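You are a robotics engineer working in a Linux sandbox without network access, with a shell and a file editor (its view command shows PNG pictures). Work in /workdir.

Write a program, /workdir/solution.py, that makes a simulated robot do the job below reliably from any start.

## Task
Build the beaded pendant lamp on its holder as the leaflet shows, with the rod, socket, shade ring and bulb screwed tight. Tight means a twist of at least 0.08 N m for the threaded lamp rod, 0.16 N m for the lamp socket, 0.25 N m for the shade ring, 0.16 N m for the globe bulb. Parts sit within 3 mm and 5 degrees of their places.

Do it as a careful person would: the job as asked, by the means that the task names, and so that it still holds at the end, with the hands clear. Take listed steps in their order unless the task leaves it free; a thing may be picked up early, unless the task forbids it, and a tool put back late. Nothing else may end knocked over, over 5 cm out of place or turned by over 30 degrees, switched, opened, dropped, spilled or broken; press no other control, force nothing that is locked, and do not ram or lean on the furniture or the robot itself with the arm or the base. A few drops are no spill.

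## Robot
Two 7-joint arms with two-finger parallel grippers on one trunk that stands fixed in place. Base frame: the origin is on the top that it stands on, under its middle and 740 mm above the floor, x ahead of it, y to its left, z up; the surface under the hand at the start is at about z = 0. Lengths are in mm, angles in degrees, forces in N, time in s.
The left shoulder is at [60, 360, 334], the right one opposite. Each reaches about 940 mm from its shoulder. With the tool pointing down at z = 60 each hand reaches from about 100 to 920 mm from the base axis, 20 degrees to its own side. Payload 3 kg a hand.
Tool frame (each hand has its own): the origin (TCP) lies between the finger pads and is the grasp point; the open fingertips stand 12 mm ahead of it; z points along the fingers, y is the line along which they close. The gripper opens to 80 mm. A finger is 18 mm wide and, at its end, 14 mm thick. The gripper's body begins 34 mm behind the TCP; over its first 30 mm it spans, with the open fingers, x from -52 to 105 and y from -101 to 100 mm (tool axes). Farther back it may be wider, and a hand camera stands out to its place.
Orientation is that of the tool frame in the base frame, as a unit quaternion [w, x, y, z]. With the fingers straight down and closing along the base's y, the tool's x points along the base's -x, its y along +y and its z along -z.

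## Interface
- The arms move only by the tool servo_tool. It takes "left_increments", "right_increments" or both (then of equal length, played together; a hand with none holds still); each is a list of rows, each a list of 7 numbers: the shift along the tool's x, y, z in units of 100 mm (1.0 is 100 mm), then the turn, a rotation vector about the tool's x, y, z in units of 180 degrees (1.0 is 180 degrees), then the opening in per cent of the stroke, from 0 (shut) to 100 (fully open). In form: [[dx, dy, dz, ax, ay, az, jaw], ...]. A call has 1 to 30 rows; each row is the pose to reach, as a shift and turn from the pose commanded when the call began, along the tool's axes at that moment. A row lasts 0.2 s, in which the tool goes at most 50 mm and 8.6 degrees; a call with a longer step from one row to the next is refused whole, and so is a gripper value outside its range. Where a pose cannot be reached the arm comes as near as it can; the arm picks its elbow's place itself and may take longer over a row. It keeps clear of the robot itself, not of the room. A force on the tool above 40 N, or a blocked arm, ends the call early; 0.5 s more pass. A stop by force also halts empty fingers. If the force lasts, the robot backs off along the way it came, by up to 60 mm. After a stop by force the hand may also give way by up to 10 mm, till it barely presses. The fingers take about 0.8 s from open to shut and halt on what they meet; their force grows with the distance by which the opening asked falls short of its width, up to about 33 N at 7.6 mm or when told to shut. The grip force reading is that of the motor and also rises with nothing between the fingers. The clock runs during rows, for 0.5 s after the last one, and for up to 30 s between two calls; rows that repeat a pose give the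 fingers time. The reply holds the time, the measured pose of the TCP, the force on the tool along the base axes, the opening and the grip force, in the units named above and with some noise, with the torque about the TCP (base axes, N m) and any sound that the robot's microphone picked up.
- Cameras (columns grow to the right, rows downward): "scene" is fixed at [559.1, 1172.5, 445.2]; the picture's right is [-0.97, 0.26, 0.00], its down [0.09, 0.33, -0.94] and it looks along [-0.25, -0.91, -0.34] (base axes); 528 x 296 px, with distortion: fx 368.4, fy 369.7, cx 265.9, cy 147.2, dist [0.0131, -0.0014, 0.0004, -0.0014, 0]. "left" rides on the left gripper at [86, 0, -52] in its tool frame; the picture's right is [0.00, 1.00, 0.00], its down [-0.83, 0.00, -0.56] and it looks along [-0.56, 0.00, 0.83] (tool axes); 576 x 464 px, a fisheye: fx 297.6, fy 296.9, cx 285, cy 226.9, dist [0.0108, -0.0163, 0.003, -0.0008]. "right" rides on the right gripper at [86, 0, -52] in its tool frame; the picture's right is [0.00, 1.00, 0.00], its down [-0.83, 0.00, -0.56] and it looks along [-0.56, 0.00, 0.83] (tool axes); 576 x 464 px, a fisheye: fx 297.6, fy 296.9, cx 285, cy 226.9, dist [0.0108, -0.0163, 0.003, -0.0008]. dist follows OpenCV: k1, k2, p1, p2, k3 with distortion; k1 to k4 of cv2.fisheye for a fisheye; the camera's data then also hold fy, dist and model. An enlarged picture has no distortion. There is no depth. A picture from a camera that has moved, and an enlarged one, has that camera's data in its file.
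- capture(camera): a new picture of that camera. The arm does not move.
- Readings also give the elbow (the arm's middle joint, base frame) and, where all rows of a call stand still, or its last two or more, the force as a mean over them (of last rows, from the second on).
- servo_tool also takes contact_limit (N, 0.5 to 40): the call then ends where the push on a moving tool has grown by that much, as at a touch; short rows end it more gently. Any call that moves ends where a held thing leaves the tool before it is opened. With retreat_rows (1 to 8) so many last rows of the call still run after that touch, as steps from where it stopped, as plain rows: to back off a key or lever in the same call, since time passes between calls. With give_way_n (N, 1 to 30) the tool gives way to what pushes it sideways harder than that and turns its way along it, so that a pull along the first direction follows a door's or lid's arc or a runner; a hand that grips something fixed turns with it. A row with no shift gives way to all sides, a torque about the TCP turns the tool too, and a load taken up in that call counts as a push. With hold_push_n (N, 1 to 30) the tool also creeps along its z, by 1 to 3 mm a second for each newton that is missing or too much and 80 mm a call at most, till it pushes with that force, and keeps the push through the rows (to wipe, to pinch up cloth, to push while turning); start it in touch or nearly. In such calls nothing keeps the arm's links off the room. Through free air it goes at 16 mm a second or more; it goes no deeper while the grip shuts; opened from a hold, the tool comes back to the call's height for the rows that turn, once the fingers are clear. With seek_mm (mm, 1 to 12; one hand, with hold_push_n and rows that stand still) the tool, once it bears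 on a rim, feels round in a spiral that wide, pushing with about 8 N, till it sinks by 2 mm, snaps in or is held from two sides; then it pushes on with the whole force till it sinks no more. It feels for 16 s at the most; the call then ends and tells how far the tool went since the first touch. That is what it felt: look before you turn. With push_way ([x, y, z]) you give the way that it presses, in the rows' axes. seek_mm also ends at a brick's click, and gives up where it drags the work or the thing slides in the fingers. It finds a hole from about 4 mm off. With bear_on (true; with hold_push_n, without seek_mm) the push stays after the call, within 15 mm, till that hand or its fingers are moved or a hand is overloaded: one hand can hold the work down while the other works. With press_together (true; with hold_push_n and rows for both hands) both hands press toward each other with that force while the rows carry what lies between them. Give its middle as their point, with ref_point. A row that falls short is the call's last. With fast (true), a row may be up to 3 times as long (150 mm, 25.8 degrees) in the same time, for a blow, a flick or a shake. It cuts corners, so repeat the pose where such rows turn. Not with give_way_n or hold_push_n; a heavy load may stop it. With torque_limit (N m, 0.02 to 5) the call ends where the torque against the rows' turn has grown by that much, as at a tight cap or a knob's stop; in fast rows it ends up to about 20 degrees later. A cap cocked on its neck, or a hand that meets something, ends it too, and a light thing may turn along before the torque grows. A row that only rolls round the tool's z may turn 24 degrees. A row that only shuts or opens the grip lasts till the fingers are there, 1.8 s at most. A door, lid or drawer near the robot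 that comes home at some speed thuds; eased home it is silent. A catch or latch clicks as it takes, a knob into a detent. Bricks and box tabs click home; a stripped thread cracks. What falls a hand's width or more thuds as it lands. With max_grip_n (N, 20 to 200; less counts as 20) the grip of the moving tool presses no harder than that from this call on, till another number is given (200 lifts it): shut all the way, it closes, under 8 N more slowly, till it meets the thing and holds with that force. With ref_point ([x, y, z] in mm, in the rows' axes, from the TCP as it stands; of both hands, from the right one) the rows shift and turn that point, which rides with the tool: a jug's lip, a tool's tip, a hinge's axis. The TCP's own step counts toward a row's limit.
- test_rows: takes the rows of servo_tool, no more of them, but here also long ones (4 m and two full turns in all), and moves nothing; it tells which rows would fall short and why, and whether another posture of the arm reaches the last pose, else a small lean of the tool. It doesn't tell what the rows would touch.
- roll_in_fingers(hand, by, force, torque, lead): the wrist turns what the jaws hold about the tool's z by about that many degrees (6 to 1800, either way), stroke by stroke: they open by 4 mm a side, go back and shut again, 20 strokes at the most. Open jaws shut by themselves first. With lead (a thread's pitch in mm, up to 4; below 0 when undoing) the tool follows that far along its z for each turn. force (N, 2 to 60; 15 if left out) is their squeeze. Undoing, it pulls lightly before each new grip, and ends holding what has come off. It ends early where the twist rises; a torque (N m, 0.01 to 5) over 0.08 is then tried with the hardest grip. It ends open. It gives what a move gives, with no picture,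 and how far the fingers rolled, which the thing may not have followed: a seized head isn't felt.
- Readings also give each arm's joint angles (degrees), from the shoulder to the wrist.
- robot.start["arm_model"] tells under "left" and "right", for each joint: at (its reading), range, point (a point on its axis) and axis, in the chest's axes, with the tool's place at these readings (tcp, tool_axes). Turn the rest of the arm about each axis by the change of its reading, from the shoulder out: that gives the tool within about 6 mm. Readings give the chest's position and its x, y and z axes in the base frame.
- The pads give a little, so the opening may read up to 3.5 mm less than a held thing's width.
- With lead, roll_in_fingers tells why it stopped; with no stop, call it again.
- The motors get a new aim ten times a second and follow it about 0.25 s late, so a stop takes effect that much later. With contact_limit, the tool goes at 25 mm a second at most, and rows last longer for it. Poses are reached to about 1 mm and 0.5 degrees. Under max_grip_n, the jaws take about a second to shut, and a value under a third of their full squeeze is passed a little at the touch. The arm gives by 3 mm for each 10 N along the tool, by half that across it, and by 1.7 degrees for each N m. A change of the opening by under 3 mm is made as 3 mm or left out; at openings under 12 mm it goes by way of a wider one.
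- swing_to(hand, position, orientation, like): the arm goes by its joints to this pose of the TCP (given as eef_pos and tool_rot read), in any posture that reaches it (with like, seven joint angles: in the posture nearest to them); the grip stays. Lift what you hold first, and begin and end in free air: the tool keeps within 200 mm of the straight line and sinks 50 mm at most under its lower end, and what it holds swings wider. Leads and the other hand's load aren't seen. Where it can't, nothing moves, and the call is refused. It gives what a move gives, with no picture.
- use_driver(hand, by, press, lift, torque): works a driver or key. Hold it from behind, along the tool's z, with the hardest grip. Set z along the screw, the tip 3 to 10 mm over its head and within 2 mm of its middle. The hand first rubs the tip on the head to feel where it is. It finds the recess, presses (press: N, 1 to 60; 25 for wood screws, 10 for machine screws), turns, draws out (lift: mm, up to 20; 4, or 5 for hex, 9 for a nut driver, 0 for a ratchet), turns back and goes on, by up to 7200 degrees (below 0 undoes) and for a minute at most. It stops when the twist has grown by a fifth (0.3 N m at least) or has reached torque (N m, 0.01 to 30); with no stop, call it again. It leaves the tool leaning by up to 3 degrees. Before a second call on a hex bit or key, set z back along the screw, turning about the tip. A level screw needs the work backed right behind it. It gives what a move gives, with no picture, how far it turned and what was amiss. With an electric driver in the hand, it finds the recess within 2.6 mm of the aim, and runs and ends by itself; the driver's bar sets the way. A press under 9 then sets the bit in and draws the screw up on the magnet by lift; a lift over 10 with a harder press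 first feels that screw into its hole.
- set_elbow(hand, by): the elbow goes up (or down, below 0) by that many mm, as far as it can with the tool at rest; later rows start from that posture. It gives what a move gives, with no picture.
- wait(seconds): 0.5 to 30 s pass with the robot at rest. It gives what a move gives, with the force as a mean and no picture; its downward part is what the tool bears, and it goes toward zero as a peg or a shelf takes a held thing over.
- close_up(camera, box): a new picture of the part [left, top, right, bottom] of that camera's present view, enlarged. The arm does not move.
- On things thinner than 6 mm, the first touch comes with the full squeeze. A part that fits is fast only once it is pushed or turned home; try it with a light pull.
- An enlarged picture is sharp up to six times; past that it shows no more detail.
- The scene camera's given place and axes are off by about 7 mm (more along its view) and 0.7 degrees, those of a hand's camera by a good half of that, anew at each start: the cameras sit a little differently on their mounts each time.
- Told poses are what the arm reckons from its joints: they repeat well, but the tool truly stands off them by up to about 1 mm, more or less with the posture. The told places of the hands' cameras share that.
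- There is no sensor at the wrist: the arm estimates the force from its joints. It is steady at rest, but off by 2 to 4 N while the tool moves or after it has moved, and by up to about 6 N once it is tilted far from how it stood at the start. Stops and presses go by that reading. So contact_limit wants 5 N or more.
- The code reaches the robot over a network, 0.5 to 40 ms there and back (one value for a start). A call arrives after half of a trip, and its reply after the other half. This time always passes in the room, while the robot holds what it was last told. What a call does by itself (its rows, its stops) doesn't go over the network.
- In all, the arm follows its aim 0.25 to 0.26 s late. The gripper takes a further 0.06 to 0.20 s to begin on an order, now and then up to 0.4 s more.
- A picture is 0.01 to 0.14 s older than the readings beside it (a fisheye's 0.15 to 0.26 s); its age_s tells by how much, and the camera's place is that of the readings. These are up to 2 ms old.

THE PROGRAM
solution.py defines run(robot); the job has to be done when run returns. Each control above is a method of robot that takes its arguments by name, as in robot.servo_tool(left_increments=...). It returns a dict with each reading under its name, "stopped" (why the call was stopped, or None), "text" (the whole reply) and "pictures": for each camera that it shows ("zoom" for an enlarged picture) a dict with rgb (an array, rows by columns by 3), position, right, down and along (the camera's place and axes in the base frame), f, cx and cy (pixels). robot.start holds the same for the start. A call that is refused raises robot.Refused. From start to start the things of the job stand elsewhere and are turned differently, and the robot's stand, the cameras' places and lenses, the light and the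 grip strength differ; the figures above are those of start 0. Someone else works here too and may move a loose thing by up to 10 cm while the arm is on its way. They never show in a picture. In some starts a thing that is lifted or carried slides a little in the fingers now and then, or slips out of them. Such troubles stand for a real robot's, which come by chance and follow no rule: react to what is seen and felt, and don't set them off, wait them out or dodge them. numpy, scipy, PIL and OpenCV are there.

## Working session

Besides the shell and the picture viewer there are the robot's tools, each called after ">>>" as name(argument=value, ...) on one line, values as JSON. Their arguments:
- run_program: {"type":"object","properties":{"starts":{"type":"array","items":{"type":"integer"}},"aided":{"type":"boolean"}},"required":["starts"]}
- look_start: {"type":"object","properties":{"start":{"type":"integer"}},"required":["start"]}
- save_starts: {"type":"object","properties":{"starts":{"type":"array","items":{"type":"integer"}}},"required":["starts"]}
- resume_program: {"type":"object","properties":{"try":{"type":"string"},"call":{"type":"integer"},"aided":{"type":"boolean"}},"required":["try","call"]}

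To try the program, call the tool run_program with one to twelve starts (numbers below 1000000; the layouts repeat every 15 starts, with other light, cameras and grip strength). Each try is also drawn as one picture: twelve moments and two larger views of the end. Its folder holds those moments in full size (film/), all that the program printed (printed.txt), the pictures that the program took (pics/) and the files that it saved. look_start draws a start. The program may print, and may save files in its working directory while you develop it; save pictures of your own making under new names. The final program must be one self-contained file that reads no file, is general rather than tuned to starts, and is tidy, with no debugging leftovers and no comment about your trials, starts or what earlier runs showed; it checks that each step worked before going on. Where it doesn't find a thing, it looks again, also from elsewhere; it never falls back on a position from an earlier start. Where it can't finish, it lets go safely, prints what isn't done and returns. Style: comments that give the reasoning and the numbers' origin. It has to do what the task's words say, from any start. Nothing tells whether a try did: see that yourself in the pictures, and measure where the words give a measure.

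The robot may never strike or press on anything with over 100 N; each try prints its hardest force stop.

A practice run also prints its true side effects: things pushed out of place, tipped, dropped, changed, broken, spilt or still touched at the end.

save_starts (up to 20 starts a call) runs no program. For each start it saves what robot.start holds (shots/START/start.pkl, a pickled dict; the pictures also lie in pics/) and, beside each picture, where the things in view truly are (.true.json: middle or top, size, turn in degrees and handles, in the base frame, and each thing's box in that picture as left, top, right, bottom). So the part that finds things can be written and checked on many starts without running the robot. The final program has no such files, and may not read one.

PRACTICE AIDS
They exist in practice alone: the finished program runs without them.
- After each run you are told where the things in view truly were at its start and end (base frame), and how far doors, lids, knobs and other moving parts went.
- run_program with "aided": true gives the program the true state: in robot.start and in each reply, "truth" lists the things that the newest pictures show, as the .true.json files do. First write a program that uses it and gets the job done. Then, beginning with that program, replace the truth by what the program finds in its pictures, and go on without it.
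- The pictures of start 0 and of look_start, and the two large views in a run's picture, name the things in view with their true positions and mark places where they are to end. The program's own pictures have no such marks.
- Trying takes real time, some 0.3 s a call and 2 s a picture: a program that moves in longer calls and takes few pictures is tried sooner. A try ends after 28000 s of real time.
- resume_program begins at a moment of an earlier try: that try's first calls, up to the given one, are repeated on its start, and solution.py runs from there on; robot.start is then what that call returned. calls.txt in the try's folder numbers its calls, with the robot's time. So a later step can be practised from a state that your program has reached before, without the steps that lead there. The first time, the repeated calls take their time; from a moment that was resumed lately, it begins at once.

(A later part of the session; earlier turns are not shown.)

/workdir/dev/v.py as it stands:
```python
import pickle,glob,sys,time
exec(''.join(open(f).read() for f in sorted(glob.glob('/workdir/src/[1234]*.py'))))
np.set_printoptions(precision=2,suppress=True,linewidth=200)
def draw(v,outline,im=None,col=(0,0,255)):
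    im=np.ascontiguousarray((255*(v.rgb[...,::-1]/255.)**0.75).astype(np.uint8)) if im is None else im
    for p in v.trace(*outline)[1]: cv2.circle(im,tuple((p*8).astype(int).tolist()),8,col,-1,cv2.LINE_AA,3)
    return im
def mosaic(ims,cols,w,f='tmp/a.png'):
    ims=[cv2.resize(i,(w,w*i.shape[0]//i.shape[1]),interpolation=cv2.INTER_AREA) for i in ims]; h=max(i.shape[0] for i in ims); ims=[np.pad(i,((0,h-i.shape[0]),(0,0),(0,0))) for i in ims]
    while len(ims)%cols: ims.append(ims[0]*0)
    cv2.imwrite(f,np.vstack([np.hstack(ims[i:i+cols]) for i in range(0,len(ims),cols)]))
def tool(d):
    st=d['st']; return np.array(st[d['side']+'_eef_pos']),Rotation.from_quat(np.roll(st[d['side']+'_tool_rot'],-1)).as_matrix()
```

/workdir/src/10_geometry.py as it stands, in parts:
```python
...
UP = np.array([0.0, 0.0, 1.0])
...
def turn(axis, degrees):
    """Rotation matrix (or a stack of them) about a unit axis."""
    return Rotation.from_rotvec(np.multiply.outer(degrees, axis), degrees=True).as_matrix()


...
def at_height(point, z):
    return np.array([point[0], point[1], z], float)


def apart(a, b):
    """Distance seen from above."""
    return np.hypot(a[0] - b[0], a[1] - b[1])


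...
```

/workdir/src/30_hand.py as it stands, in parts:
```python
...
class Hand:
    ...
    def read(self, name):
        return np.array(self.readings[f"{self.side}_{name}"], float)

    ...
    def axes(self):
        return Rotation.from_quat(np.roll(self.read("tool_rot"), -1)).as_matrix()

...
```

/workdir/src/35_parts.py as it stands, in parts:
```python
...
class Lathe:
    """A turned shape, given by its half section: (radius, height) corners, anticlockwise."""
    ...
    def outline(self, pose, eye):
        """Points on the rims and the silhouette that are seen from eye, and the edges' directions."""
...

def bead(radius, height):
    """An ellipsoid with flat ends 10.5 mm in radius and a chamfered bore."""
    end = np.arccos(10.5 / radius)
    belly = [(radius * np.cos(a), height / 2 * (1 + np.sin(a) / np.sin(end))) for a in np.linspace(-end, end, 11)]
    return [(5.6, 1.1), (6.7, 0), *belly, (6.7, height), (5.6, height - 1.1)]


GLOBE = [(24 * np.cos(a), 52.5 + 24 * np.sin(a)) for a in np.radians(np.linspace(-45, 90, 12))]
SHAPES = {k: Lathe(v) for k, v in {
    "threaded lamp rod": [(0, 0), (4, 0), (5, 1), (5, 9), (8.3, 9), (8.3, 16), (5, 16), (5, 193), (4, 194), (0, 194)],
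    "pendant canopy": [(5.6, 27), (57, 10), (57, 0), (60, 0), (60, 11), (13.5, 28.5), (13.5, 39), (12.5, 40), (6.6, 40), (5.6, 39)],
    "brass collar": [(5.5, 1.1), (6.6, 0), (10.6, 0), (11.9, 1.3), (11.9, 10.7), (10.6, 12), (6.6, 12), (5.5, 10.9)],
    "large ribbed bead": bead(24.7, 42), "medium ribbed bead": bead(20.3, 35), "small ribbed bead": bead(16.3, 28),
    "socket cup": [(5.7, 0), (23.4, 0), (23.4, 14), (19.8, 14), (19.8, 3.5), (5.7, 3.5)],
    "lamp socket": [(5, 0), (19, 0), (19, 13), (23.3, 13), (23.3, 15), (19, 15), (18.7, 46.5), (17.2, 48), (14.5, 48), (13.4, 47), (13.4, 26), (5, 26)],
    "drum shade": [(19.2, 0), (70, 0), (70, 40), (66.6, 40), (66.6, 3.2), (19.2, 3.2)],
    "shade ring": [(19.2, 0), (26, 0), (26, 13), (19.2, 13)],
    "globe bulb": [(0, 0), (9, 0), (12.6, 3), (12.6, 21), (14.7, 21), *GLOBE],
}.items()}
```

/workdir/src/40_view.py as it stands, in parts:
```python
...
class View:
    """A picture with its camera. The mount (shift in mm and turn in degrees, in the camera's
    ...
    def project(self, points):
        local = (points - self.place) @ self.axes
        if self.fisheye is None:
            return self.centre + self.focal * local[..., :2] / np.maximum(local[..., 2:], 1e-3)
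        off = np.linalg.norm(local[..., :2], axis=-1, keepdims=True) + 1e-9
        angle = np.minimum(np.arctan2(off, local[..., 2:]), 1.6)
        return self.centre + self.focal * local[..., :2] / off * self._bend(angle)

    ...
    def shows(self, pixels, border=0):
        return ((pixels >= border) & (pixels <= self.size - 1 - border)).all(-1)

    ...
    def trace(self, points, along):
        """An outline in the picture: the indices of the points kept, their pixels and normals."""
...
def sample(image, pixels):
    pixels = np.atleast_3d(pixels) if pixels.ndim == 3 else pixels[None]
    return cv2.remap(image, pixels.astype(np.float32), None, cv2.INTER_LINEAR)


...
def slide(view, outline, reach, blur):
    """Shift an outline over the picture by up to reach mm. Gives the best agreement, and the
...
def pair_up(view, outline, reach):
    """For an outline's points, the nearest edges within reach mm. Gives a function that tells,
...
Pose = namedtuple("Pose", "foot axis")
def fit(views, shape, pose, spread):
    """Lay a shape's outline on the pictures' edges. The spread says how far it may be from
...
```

View /workdir/tmp/a.png

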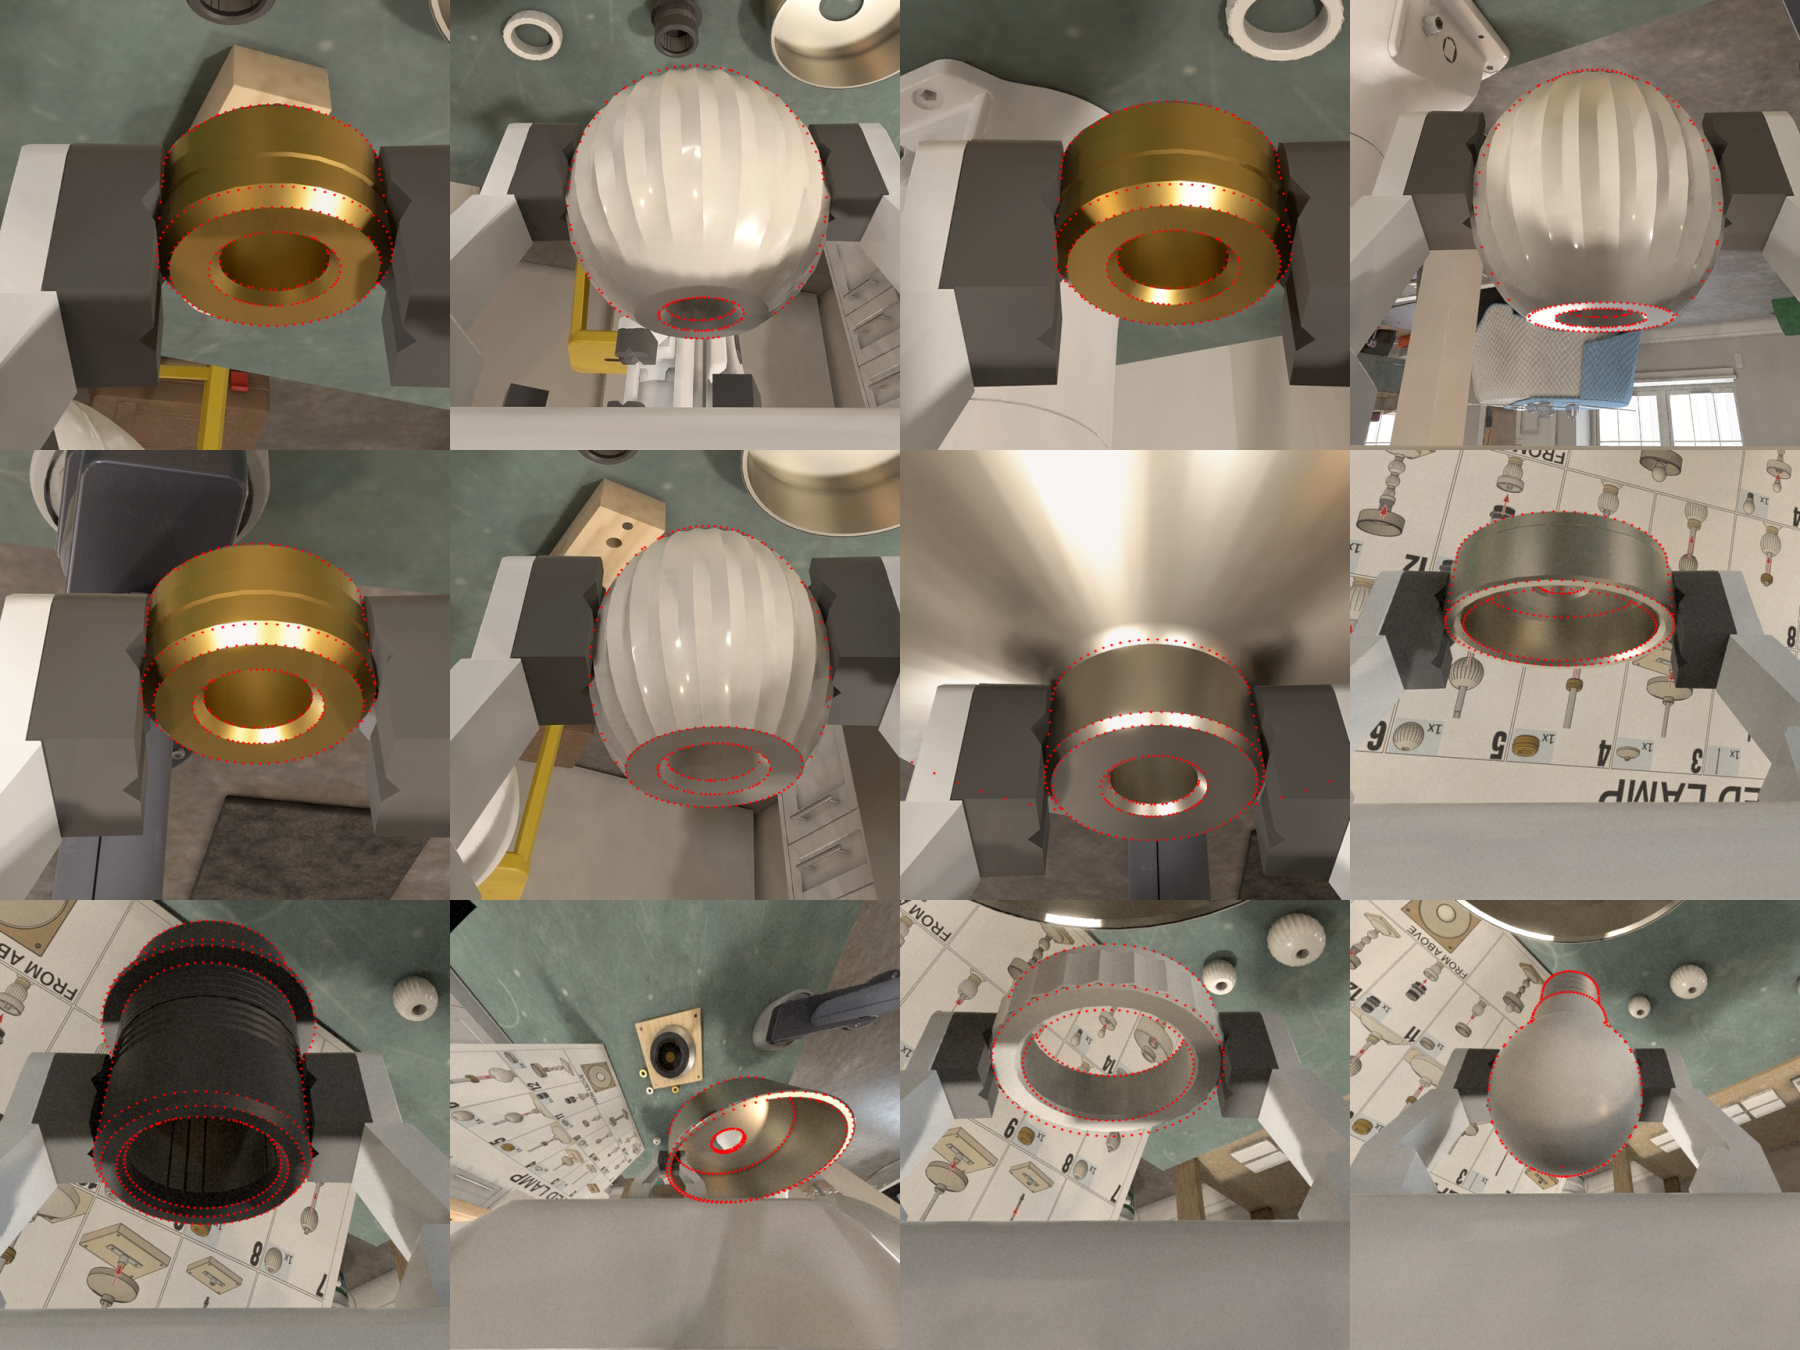

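```bash
cd /workdir; cat > dev/t3.py <<'E'
exec(open('dev/v.py').read())
D=pickle.load(open('tmp/data28.pkl','rb')); M=dict(zip(('left','right'),np.load('tmp/mount28.npy')))
G=pickle.load(open('runs/005_start13/d_geom.pkl','rb'))
HE={'right':np.array([-2.2,-0.15,0.4,0.2,0.27,0.1]),'left':np.array([-0.65,2.4,8.8,-0.1,0.18,0.])}
GE={'socket cup':((7,8),(168,-124,0)),'lamp socket':((9,10),(347,-213,0)),'shade ring':((11,),(230,-287,0)),'drum shade':((12,),(485,-155,0)),'globe bulb':((15,),(400,-372,6)),'brass collar':((23,24),(280,111,0)),'large ribbed bead':((25,26),(317,320,0)),'small ribbed bead':((27,),(400,319,0)),'pendant canopy':((28,29,30),(461,463,0))}
def bd(R,fl,b,c,d,h):
    end=np.arccos(fl/R); belly=[(R*np.cos(a),h/2*(1+np.sin(a)/np.sin(end))) for a in np.linspace(-end,end,9)]
    return [(b,d),(c,0),*belly,(c,h),(b,h-d)]
def bulb(R,zc,n,nz,c,t,a): return [(0,0),(t,0),(c,3),(c,nz),(n,nz)]+[(R*np.cos(x),zc+R*np.sin(x)) for x in np.radians(np.linspace(-a*10,90,12))]
MOD={
'brass collar':(lambda b,c,d,t,R,e:[(b,d),(c,0),(t,0),(R,e),(R,12-e),(t,12),(c,12),(b,12-d)],[5.5,6.6,1.1,10.6,11.9,1.3]),
'large ribbed bead':(lambda *a:bd(*a,42),[25.3,10.8,5.7,6.8,1.1]),'medium ribbed bead':(lambda *a:bd(*a,35),[20.8,10.8,5.7,6.8,1.1]),'small ribbed bead':(lambda *a:bd(*a,28),[16.8,10.8,5.7,6.8,1.1]),
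'pendant canopy':(lambda R,h,n,nz,t,e,c,b,d:[(b,27),(57,8),(57,0),(R,0),(R,h),(n,nz),(n,40-e),(t,40),(c,40),(b,40-d)],[60,11,13.9,28,12.8,1,6.8,5.7,1.1]),
'socket cup':(lambda b,f,R,t,e,i,j,k:[(b,0),(R-1,0),(R,1),(R,14-e),(t,14),(i,14),(j,14-k),(j,f),(b,f)],[5.7,3.5,23.4,22.6,0.8,20.6,19.8,0.8]),
'lamp socket':(lambda R,F,a,b,t,e,i,j,k,R2:[(5,0),(R2,0),(R2,a),(F,a),(F,b),(R,b),(R,48-e),(t,48),(i,48),(j,48-k),(j,26),(5,26)],[18.7,23.3,13,15,17.2,1.5,14.5,13.4,1,19]),
'drum shade':(lambda b,R,i,f,h,j:[(b,0),(R,0),(R,h),(i,h),(j,f),(b,f)],[19.2,70,66.6,3.2,40,66.6]),
'shade ring':(lambda b,R,h,t,e,c,d,l:[(b,0),(l,0),(R,2),(R,h-e),(t,h),(c,h),(b,h-d)],[19.2,26,13,25,1,20,0.8,25.3]),
'globe bulb':(bulb,[24,52.5,14.7,21,12.6,9,4.5]),
}
def score(S,obs):
    t=[]
    for v,p,_ in obs:
        o=S.outline(p,v.place); px=v.trace(*o)[1]; ok=v.shows(px,3); m=pair_up(v,o,0.6); w=np.abs(m(o[0]+0)); w1=np.abs(m(o[0]+v.axes[:,0]*30)-m(o[0]))+np.abs(m(o[0]+v.axes[:,1]*30)-m(o[0])); w1=np.minimum(w1/30,1)
        t.append(np.mean((w1*np.exp(-(w/np.maximum(w1,.05))**2/2/0.2**2))[ok]))
    return np.mean(t)
for name,(f,x) in MOD.items():
    if sys.argv[1:] and not any(a in name for a in sys.argv[1:]): continue
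    x=np.array(x,float); S=Lathe(f(*x)); obs=[]
    L=[(View(d['zoom'],M[d['side']]),d['P']-UP*S.height/2 if d['tag']!='last' else at_height(d['P'],6*('bulb' in name)),d['tag']) for d in D if d['name']==name and d['tag'] in('last','held','side')][:6]
    if name in GE: L+=[(View(G[i]['zoom'],HE[G[i]['h']]),np.array(GE[name][1],float),'last') for i in GE[name][0]]
    for v,P,tag in L:
        o=S.outline(Pose(P,UP),v.place); s,ray=slide(v,o,6,0.8); m=o[0].mean(0); sh=v.place+ray*(np.linalg.norm(m-v.place) if tag!='last' else (m-v.place)[2]/ray[2])-m
        obs.append([v,Pose(P+sh,UP),(Pose(P+sh,UP),{'last':(8,.01,.01),'held':(8,8,.5),'side':(1,1,.5)}[tag])])
    for step in (0.3,0.2,0.15,0.1,0.1,0.05):
        for o in obs: o[1]=fit([o[0]],S,*o[2])
        best=score(S,obs)
        for i in range(len(x)):
            for sg in (1,-1):
                y=x.copy(); y[i]+=sg*step; S2=Lathe(f(*y)); s=score(S2,obs)
                if s>best+1e-3: best,x,S=s,y,S2; break
    print(name,x,round(best,2),[o[1].foot-l[1] for o,l in zip(obs,L) if l[2]=='held'],flush=True)
E
python dev/t3.py
```

```text
brass collar [ 5.55  6.6   0.95 10.55 12.05  1.5 ] 0.85 [array([0.64, 0.7 , 0.52]), array([0.81, 0.35, 0.32])]
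large ribbed bead [25.8  10.95  5.7   6.7   1.1 ] 0.65 [array([-0.3 ,  1.02,  0.74])]
medium ribbed bead [21.55 11.15  5.8   6.8   1.  ] 0.73 [array([-0.41,  0.68,  0.79])]
small ribbed bead [17.   11.    5.7   6.75  1.  ] 0.81 [array([0.47, 0.28, 1.36])]
pendant canopy [60.   11.   14.   28.55 13.1   1.2   6.65  5.55  1.05] 0.67 [array([-0.65,  0.42,  0.4 ])]
socket cup [ 5.3   3.7  23.55 22.95  0.5  20.95 20.    1.  ] 0.67 [array([-0.54,  0.87,  0.12])]
lamp socket [18.75 23.   12.95 15.   17.25  1.5  14.7  13.4   1.15 18.8 ] 0.78 [array([-0.21,  0.85,  0.74])]
drum shade [19.4  70.2  66.95  3.65 40.   65.9 ] 0.37 [array([-0.08, -1.96, -0.6 ])]
shade ring [19.45 26.   12.95 25.35  1.05 20.4   1.25 25.35] 0.65 [array([-0.06,  0.23,  0.1 ])]
globe bulb [24.1  52.4  14.75 21.   12.25  9.45  4.25] 0.63 [array([-1.02,  0.64, -0.81])]
```

```bash
cd /workdir; python - <<'E'
s=open('src/35_parts.py').read()
s=s[:s.index('def bead(')]+'''def bead(radius, height):
    """An ellipsoid (radius over the ribs) with flat ends and a chamfered bore."""
    end = np.arccos(11 / radius)
    belly = [(radius * np.cos(a), height / 2 * (1 + np.sin(a) / np.sin(end))) for a in np.linspace(-end, end, 9)]
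    return [(5.7, 1), (6.7, 0), *belly, (6.7, height), (5.7, height - 1)]


class Part(Lathe):
    """A kind of part. grip: height of the TCP above its foot; width: what the jaws read there;
    wall: distance of the gripped wall from its axis; stands: height of its foot where it is laid
    out; lies: tilt of its axis when it lies on its side; even: whether both ends are alike."""

    def __init__(self, name, section, grip, width, wall=0.0, stands=0.0, lies=90.0, even=False):
        super().__init__(section)
        self.name, self.grip, self.width, self.wall = name, grip, width, wall
        self.stands, self.lies, self.even = stands, lies, even


# The sections were measured in calibrated close-ups; they are good to about 0.2 mm.
ROD = Part("rod", [(0, 0), (4, 0), (5, 1), (5, 9), (8.3, 9), (8.3, 16), (5, 16), (5, 193), (4, 194), (0, 194)],
           grip=181, width=9.6, stands=14, lies=91)
CANOPY = Part("canopy", [(5.6, 27), (57, 8), (57, 0), (60, 0), (60, 11), (14, 28.5), (14, 38.9), (13, 40),
                         (6.6, 40), (5.6, 39)], grip=41.5, width=27, lies=None)
COLLAR = Part("collar", [(5.6, 1), (6.6, 0), (10.5, 0), (12, 1.5), (12, 10.5), (10.5, 12), (6.6, 12), (5.6, 11)],
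              grip=13.5, width=23, even=True)
LARGE = Part("large bead", bead(25.8, 42), grip=24, width=50, even=True)
MEDIUM = Part("medium bead", bead(21.5, 35), grip=20.5, width=41, even=True)
SMALL = Part("small bead", bead(17, 28), grip=17, width=32.5, even=True)
CUP = Part("socket cup", [(5.6, 0), (22.5, 0), (23.5, 1), (23.5, 13.5), (23, 14), (21, 14), (20, 13), (20, 3.7),
                          (5.6, 3.7)], grip=13.5, width=46)
SOCKET = Part("socket", [(5, 0), (18.8, 0), (18.8, 13), (23, 13), (23, 15), (18.8, 15), (18.8, 46.5), (17.3, 48),
                         (14.6, 48), (13.4, 46.8), (13.4, 26), (5, 26)], grip=40, width=37, lies=97.5)
SHADE = Part("shade", [(19.4, 0), (70, 0), (70, 40), (67, 40), (66.5, 3.5), (19.4, 3.5)],
             grip=31, width=2.5, wall=68.5, lies=None)
RING = Part("shade ring", [(19.4, 0), (25.3, 0), (26, 1), (26, 12), (25.3, 13), (20.4, 13), (19.4, 11.8)],
            grip=13.5, width=51, even=True)
BULB = Part("bulb", [(0, 0), (9.5, 0), (12.3, 3), (12.3, 21), (14.7, 21),
                     *[(24 * np.cos(a), 52.5 + 24 * np.sin(a)) for a in np.radians(np.linspace(-42, 90, 12))]],
            grip=54, width=46, stands=6, lies=77)
'''
open('src/35_parts.py','w').write(s)
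E
cat >> dev/v.py <<'E'
SHAPES={'threaded lamp rod':ROD,'pendant canopy':CANOPY,'brass collar':COLLAR,'large ribbed bead':LARGE,'medium ribbed bead':MEDIUM,'small ribbed bead':SMALL,'socket cup':CUP,'lamp socket':SOCKET,'drum shade':SHADE,'shade ring':RING,'globe bulb':BULB}
def survey(k): return pickle.load(open(glob.glob(f'/workdir/runs/02[01]_start{k}/survey.pkl')[0],'rb'))
E
cat > dev/t4.py <<'E'
exec(open('dev/v.py').read())
ims=[]; R={}
for k in range(15):
    D=survey(k); ref={}
    for i,d in enumerate(D):
        v=View(d['full'],np.zeros(6)); L=np.log(cv2.GaussianBlur(v.rgb.astype(np.float32),(0,0),1.2)+8); C=np.dstack([L[...,0]-L[...,1],L[...,2]-L[...,1],L.mean(2)])
        g=np.stack(np.meshgrid(np.arange(80,200,8.),np.arange(-280,280,8.),[0.]),-1).reshape(-1,3); px=v.project(g); px=px[v.shows(px)]
        m=np.median(sample(C,px)[0],0); ref.setdefault(d['side'],m)
        if k<4: print(k,d['side'],m)
        E=C-ref[d['side']]
        for t in d['truth']:
            if t['name']=='leaflet' or 'rod' in t['name']: continue
            S=SHAPES[t['name']]; r={'shade ring':22.5,'drum shade':40,'pendant canopy':35}.get(t['name'],S.radius*.75); P=np.array(t['centre'])
            if apart(P,v.place)<300: R.setdefault(t['name'],[]).append(np.median(sample(E,v.project(P+r*turn(UP,np.arange(0,360,30.))[...,0]))[0],0))
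        if k in (0,7,10,12) and i<2: ims+=[cv2.applyColorMap(np.clip(np.hypot(E[...,0],E[...,1])*255/0.3,0,255).astype(np.uint8),cv2.COLORMAP_JET)]
for n,r in R.items(): print(n,np.percentile(r,[2,50,98],axis=0).T.ravel())
mosaic(ims,4,450)
E
python dev/t4.py
```

```text
0 left [-0.   -0.17  4.21]
0 right [-0.07 -0.13  4.57]
0 right [-0.08 -0.12  4.57]
0 left [-0.01 -0.16  4.49]Traceback (most recent call last):
  File "/workdir/dev/t4.py", line 8, in <module>
    m=np.median(sample(C,px)[0],0); ref.setdefault(d['side'],m)
                ~~~~~~^^^^^^
  File "<string>", line 651, in sample
cv2.error: OpenCV(4.12.0) /io/opencv/modules/imgproc/src/imgwarp.cpp:1703: error: (-215:Assertion failed) !_map1.empty() in function 'remap'
```

View /workdir/tmp/a.png

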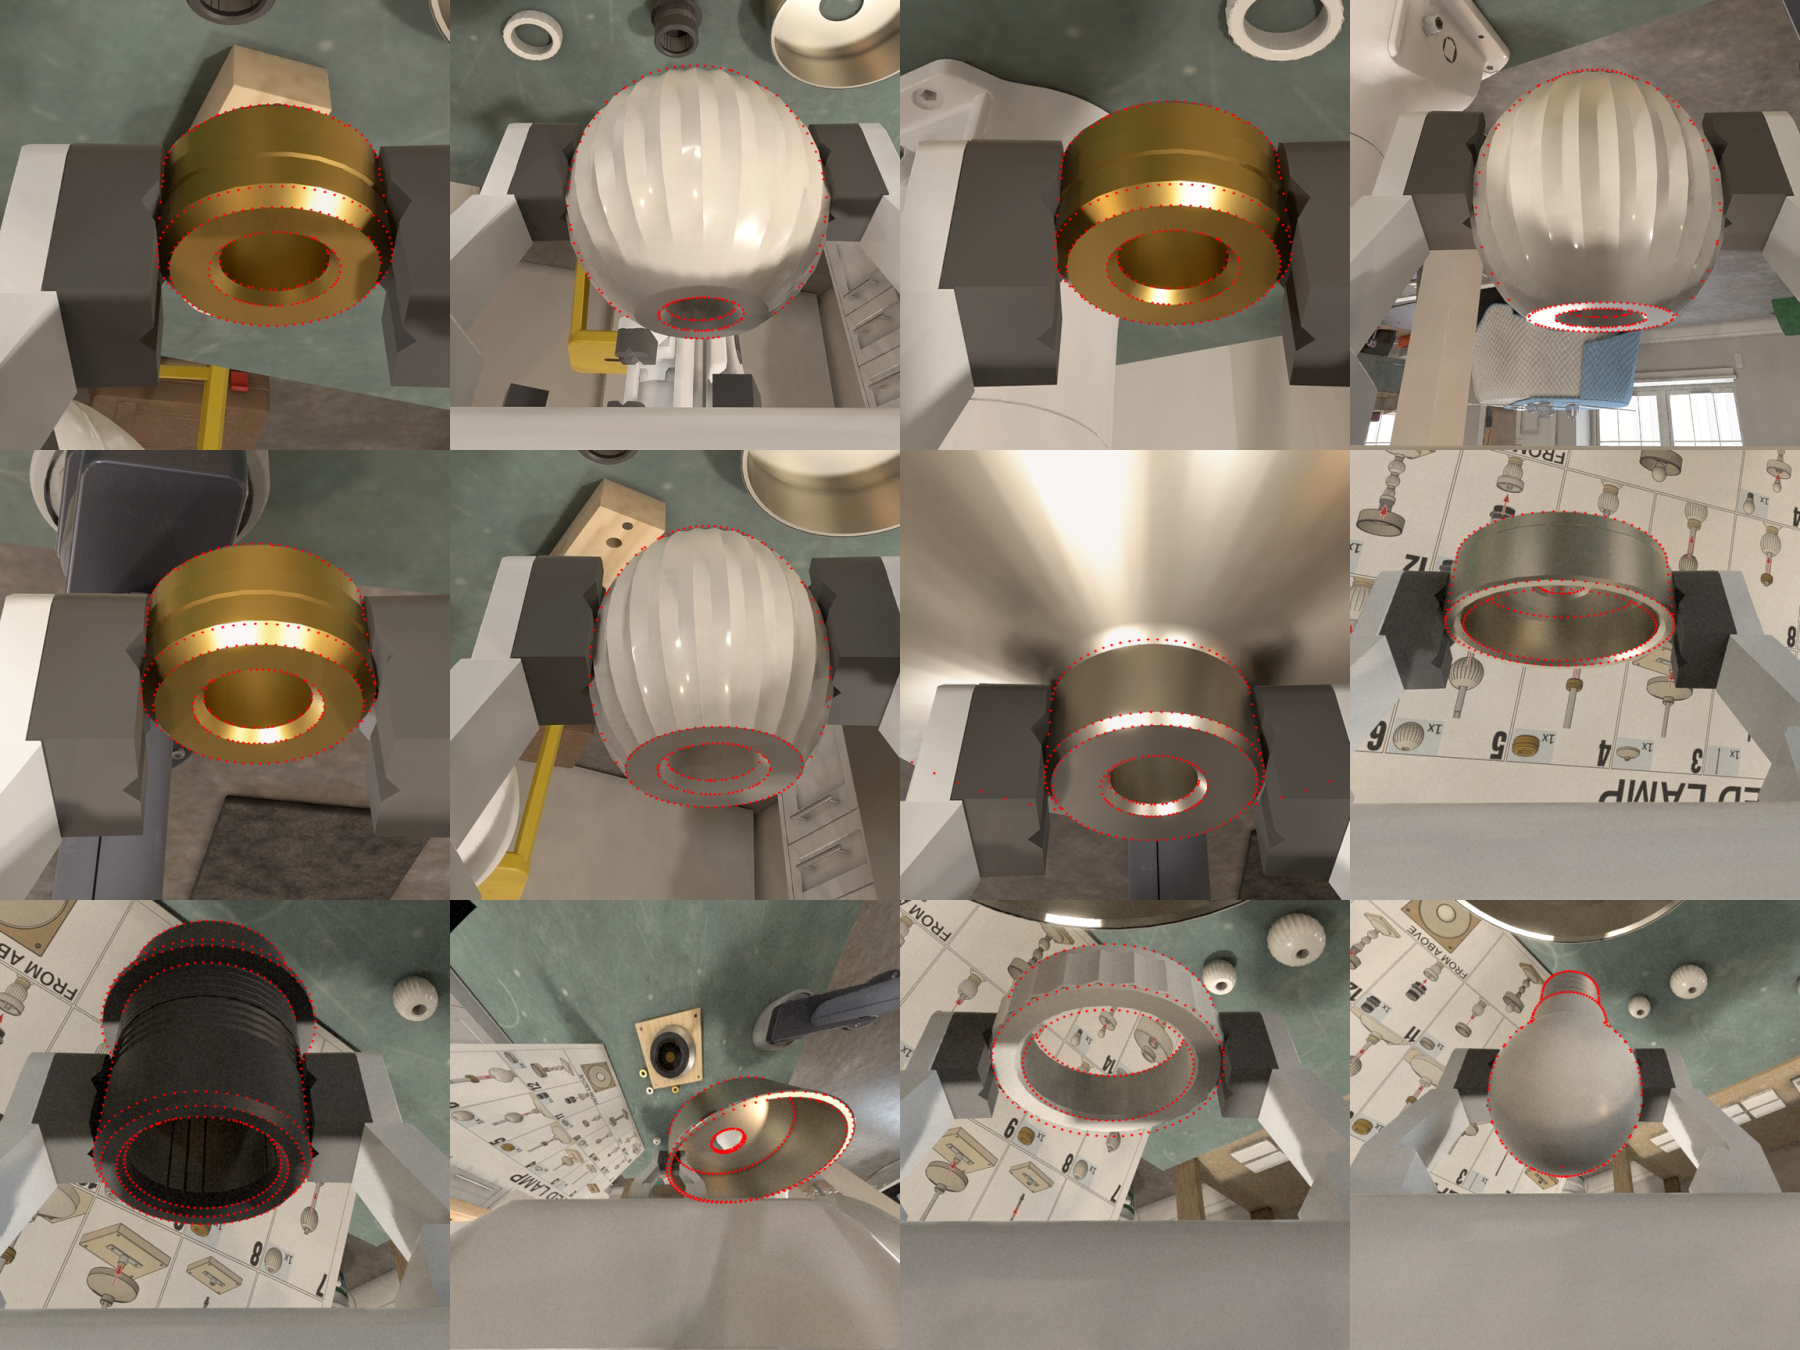

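```bash
cd /workdir; sed -i 's/m=np.median(sample(C,px)\[0\],0); ref/m=np.median(sample(C,px)[0],0) if len(px) else 0; ref/' dev/t4.py; python dev/t4.py
```

```text
0 left [-0.   -0.17  4.21]
0 right [-0.07 -0.13  4.57]
0 right [-0.08 -0.12  4.57]
0 left [-0.01 -0.16  4.49]
0 left 0
1 left [-0.04 -0.18  4.18]
1 right [-0.06 -0.15  4.34]
1 right [-0.06 -0.15  4.41]
1 left [-0.04 -0.17  4.32]
1 left 0
2 left [-0.05 -0.15  4.3 ]
2 right [-0.11 -0.12  4.31]
2 right [-0.11 -0.12  4.32]
2 left [-0.06 -0.14  4.44]
2 left 0
3 left [-0.06 -0.14  4.43]
3 right [-0.06 -0.12  4.39]
3 right [-0.07 -0.12  4.47]
3 left [-0.07 -0.12  4.59]
3 left 0
brass collar [ 0.1   0.27  0.35 -0.56 -0.44 -0.02 -0.44  0.13  0.85]
large ribbed bead [ 0.1   0.13  0.15 -0.01  0.02  0.04  0.23  0.92  1.07]
small ribbed bead [ 0.08  0.12  0.15 -0.03  0.01  0.05  0.28  0.74  1.02]
socket cup [ 0.14  0.18  0.23 -0.11 -0.05 -0.01 -0.07  0.28  0.83]
drum shade [ 0.06  0.12  0.17 -0.06  0.02  0.14  0.37  1.14  1.31]
shade ring [ 0.07  0.11  0.13  0.02  0.03  0.14 -0.92  0.71  1.01]
globe bulb [ 0.12  0.14  0.15 -0.03  0.02  0.03  0.4   1.    1.12]
lamp socket [ 0.1   0.12  0.14  0.01  0.04  0.06 -0.69 -0.51 -0.29]
pendant canopy [ 0.17  0.18  0.19 -0.07 -0.06 -0.04  0.25  0.48  0.57]
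medium ribbed bead [ 0.1   0.13  0.15 -0.01  0.02  0.03  0.39  0.86  1.08]
```

View /workdir/tmp/a.png

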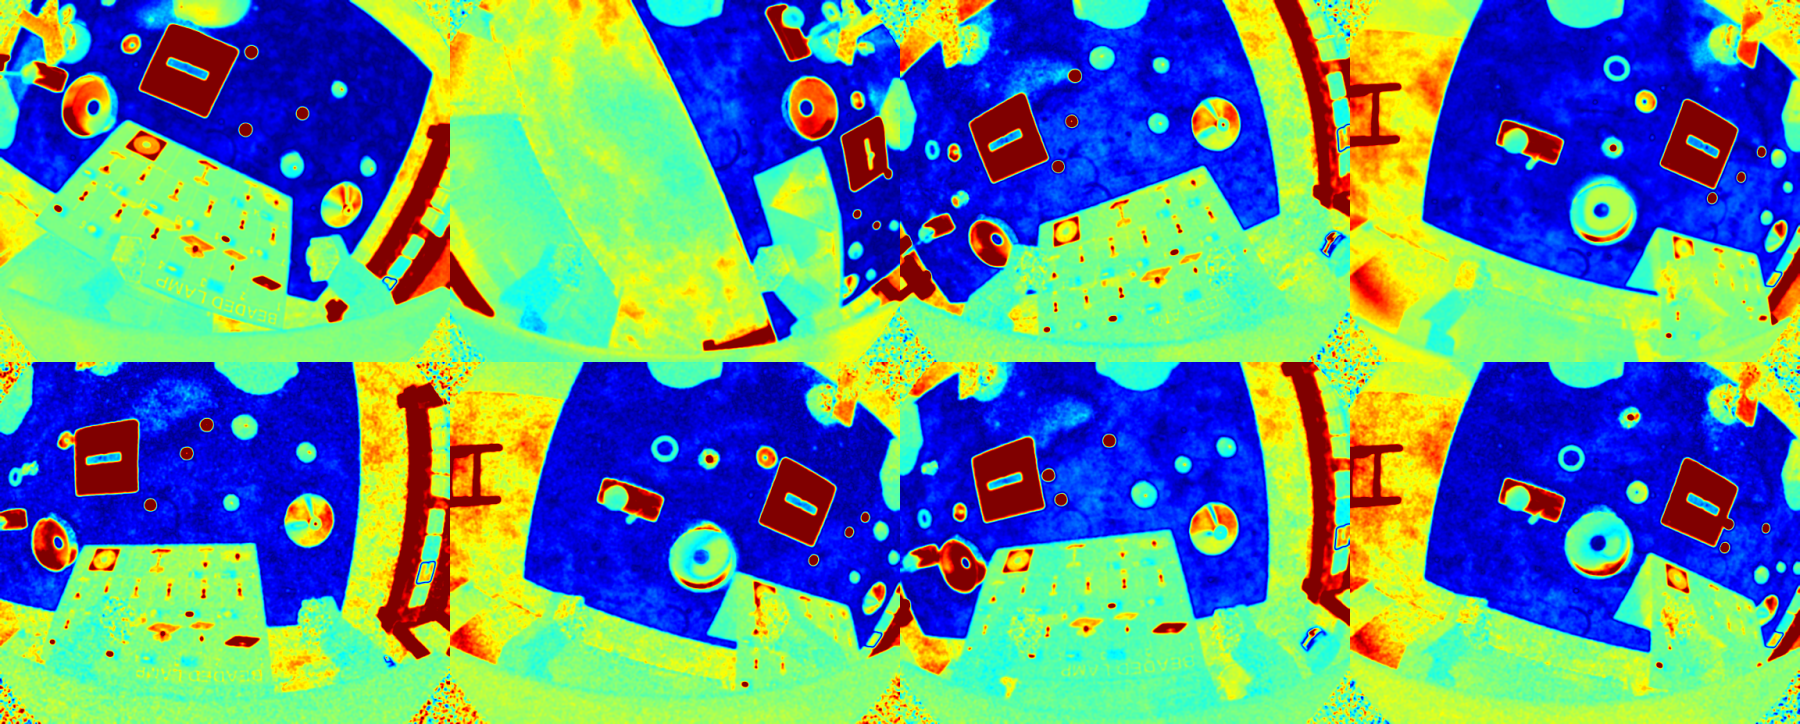

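```bash
cd /workdir; cat > dev/t5.py <<'E'
exec(open('dev/v.py').read())
D=pickle.load(open('tmp/data28.pkl','rb')); M=dict(zip(('left','right'),np.load('tmp/mount28.npy')))
V=[View(d['full'],M[d['side']]) for d in D if d['tag']=='last' and d['name'] in('globe bulb','lamp socket','drum shade','threaded lamp rod')]
ims=[]
for v in V:
    g=np.stack(np.meshgrid(np.arange(-80,80,.25)-343,np.arange(-50,50,.25)+400,indexing='xy')[::-1]+(np.full((400,640),28.),),-1)
    im=cv2.remap(v.rgb[...,::-1].copy(),v.project(g).astype(np.float32),None,cv2.INTER_CUBIC)
    for x in range(0,640,40): cv2.line(im,(x,0),(x,400),(255,255,0) if x!=320 else (0,0,255),1)
    for x in range(0,400,40): cv2.line(im,(0,x),(640,x),(255,255,0) if x!=200 else (0,0,255),1)
    ims.append(im); print(v.place)
mosaic(ims,2,640)
E
python dev/t5.py
```

```text
[ 389.1  -225.22  306.89]
[ 258.25 -208.16  172.63]
[ 458.03 -260.7   163.32]
[ 345.74 -300.86  190.32]
```

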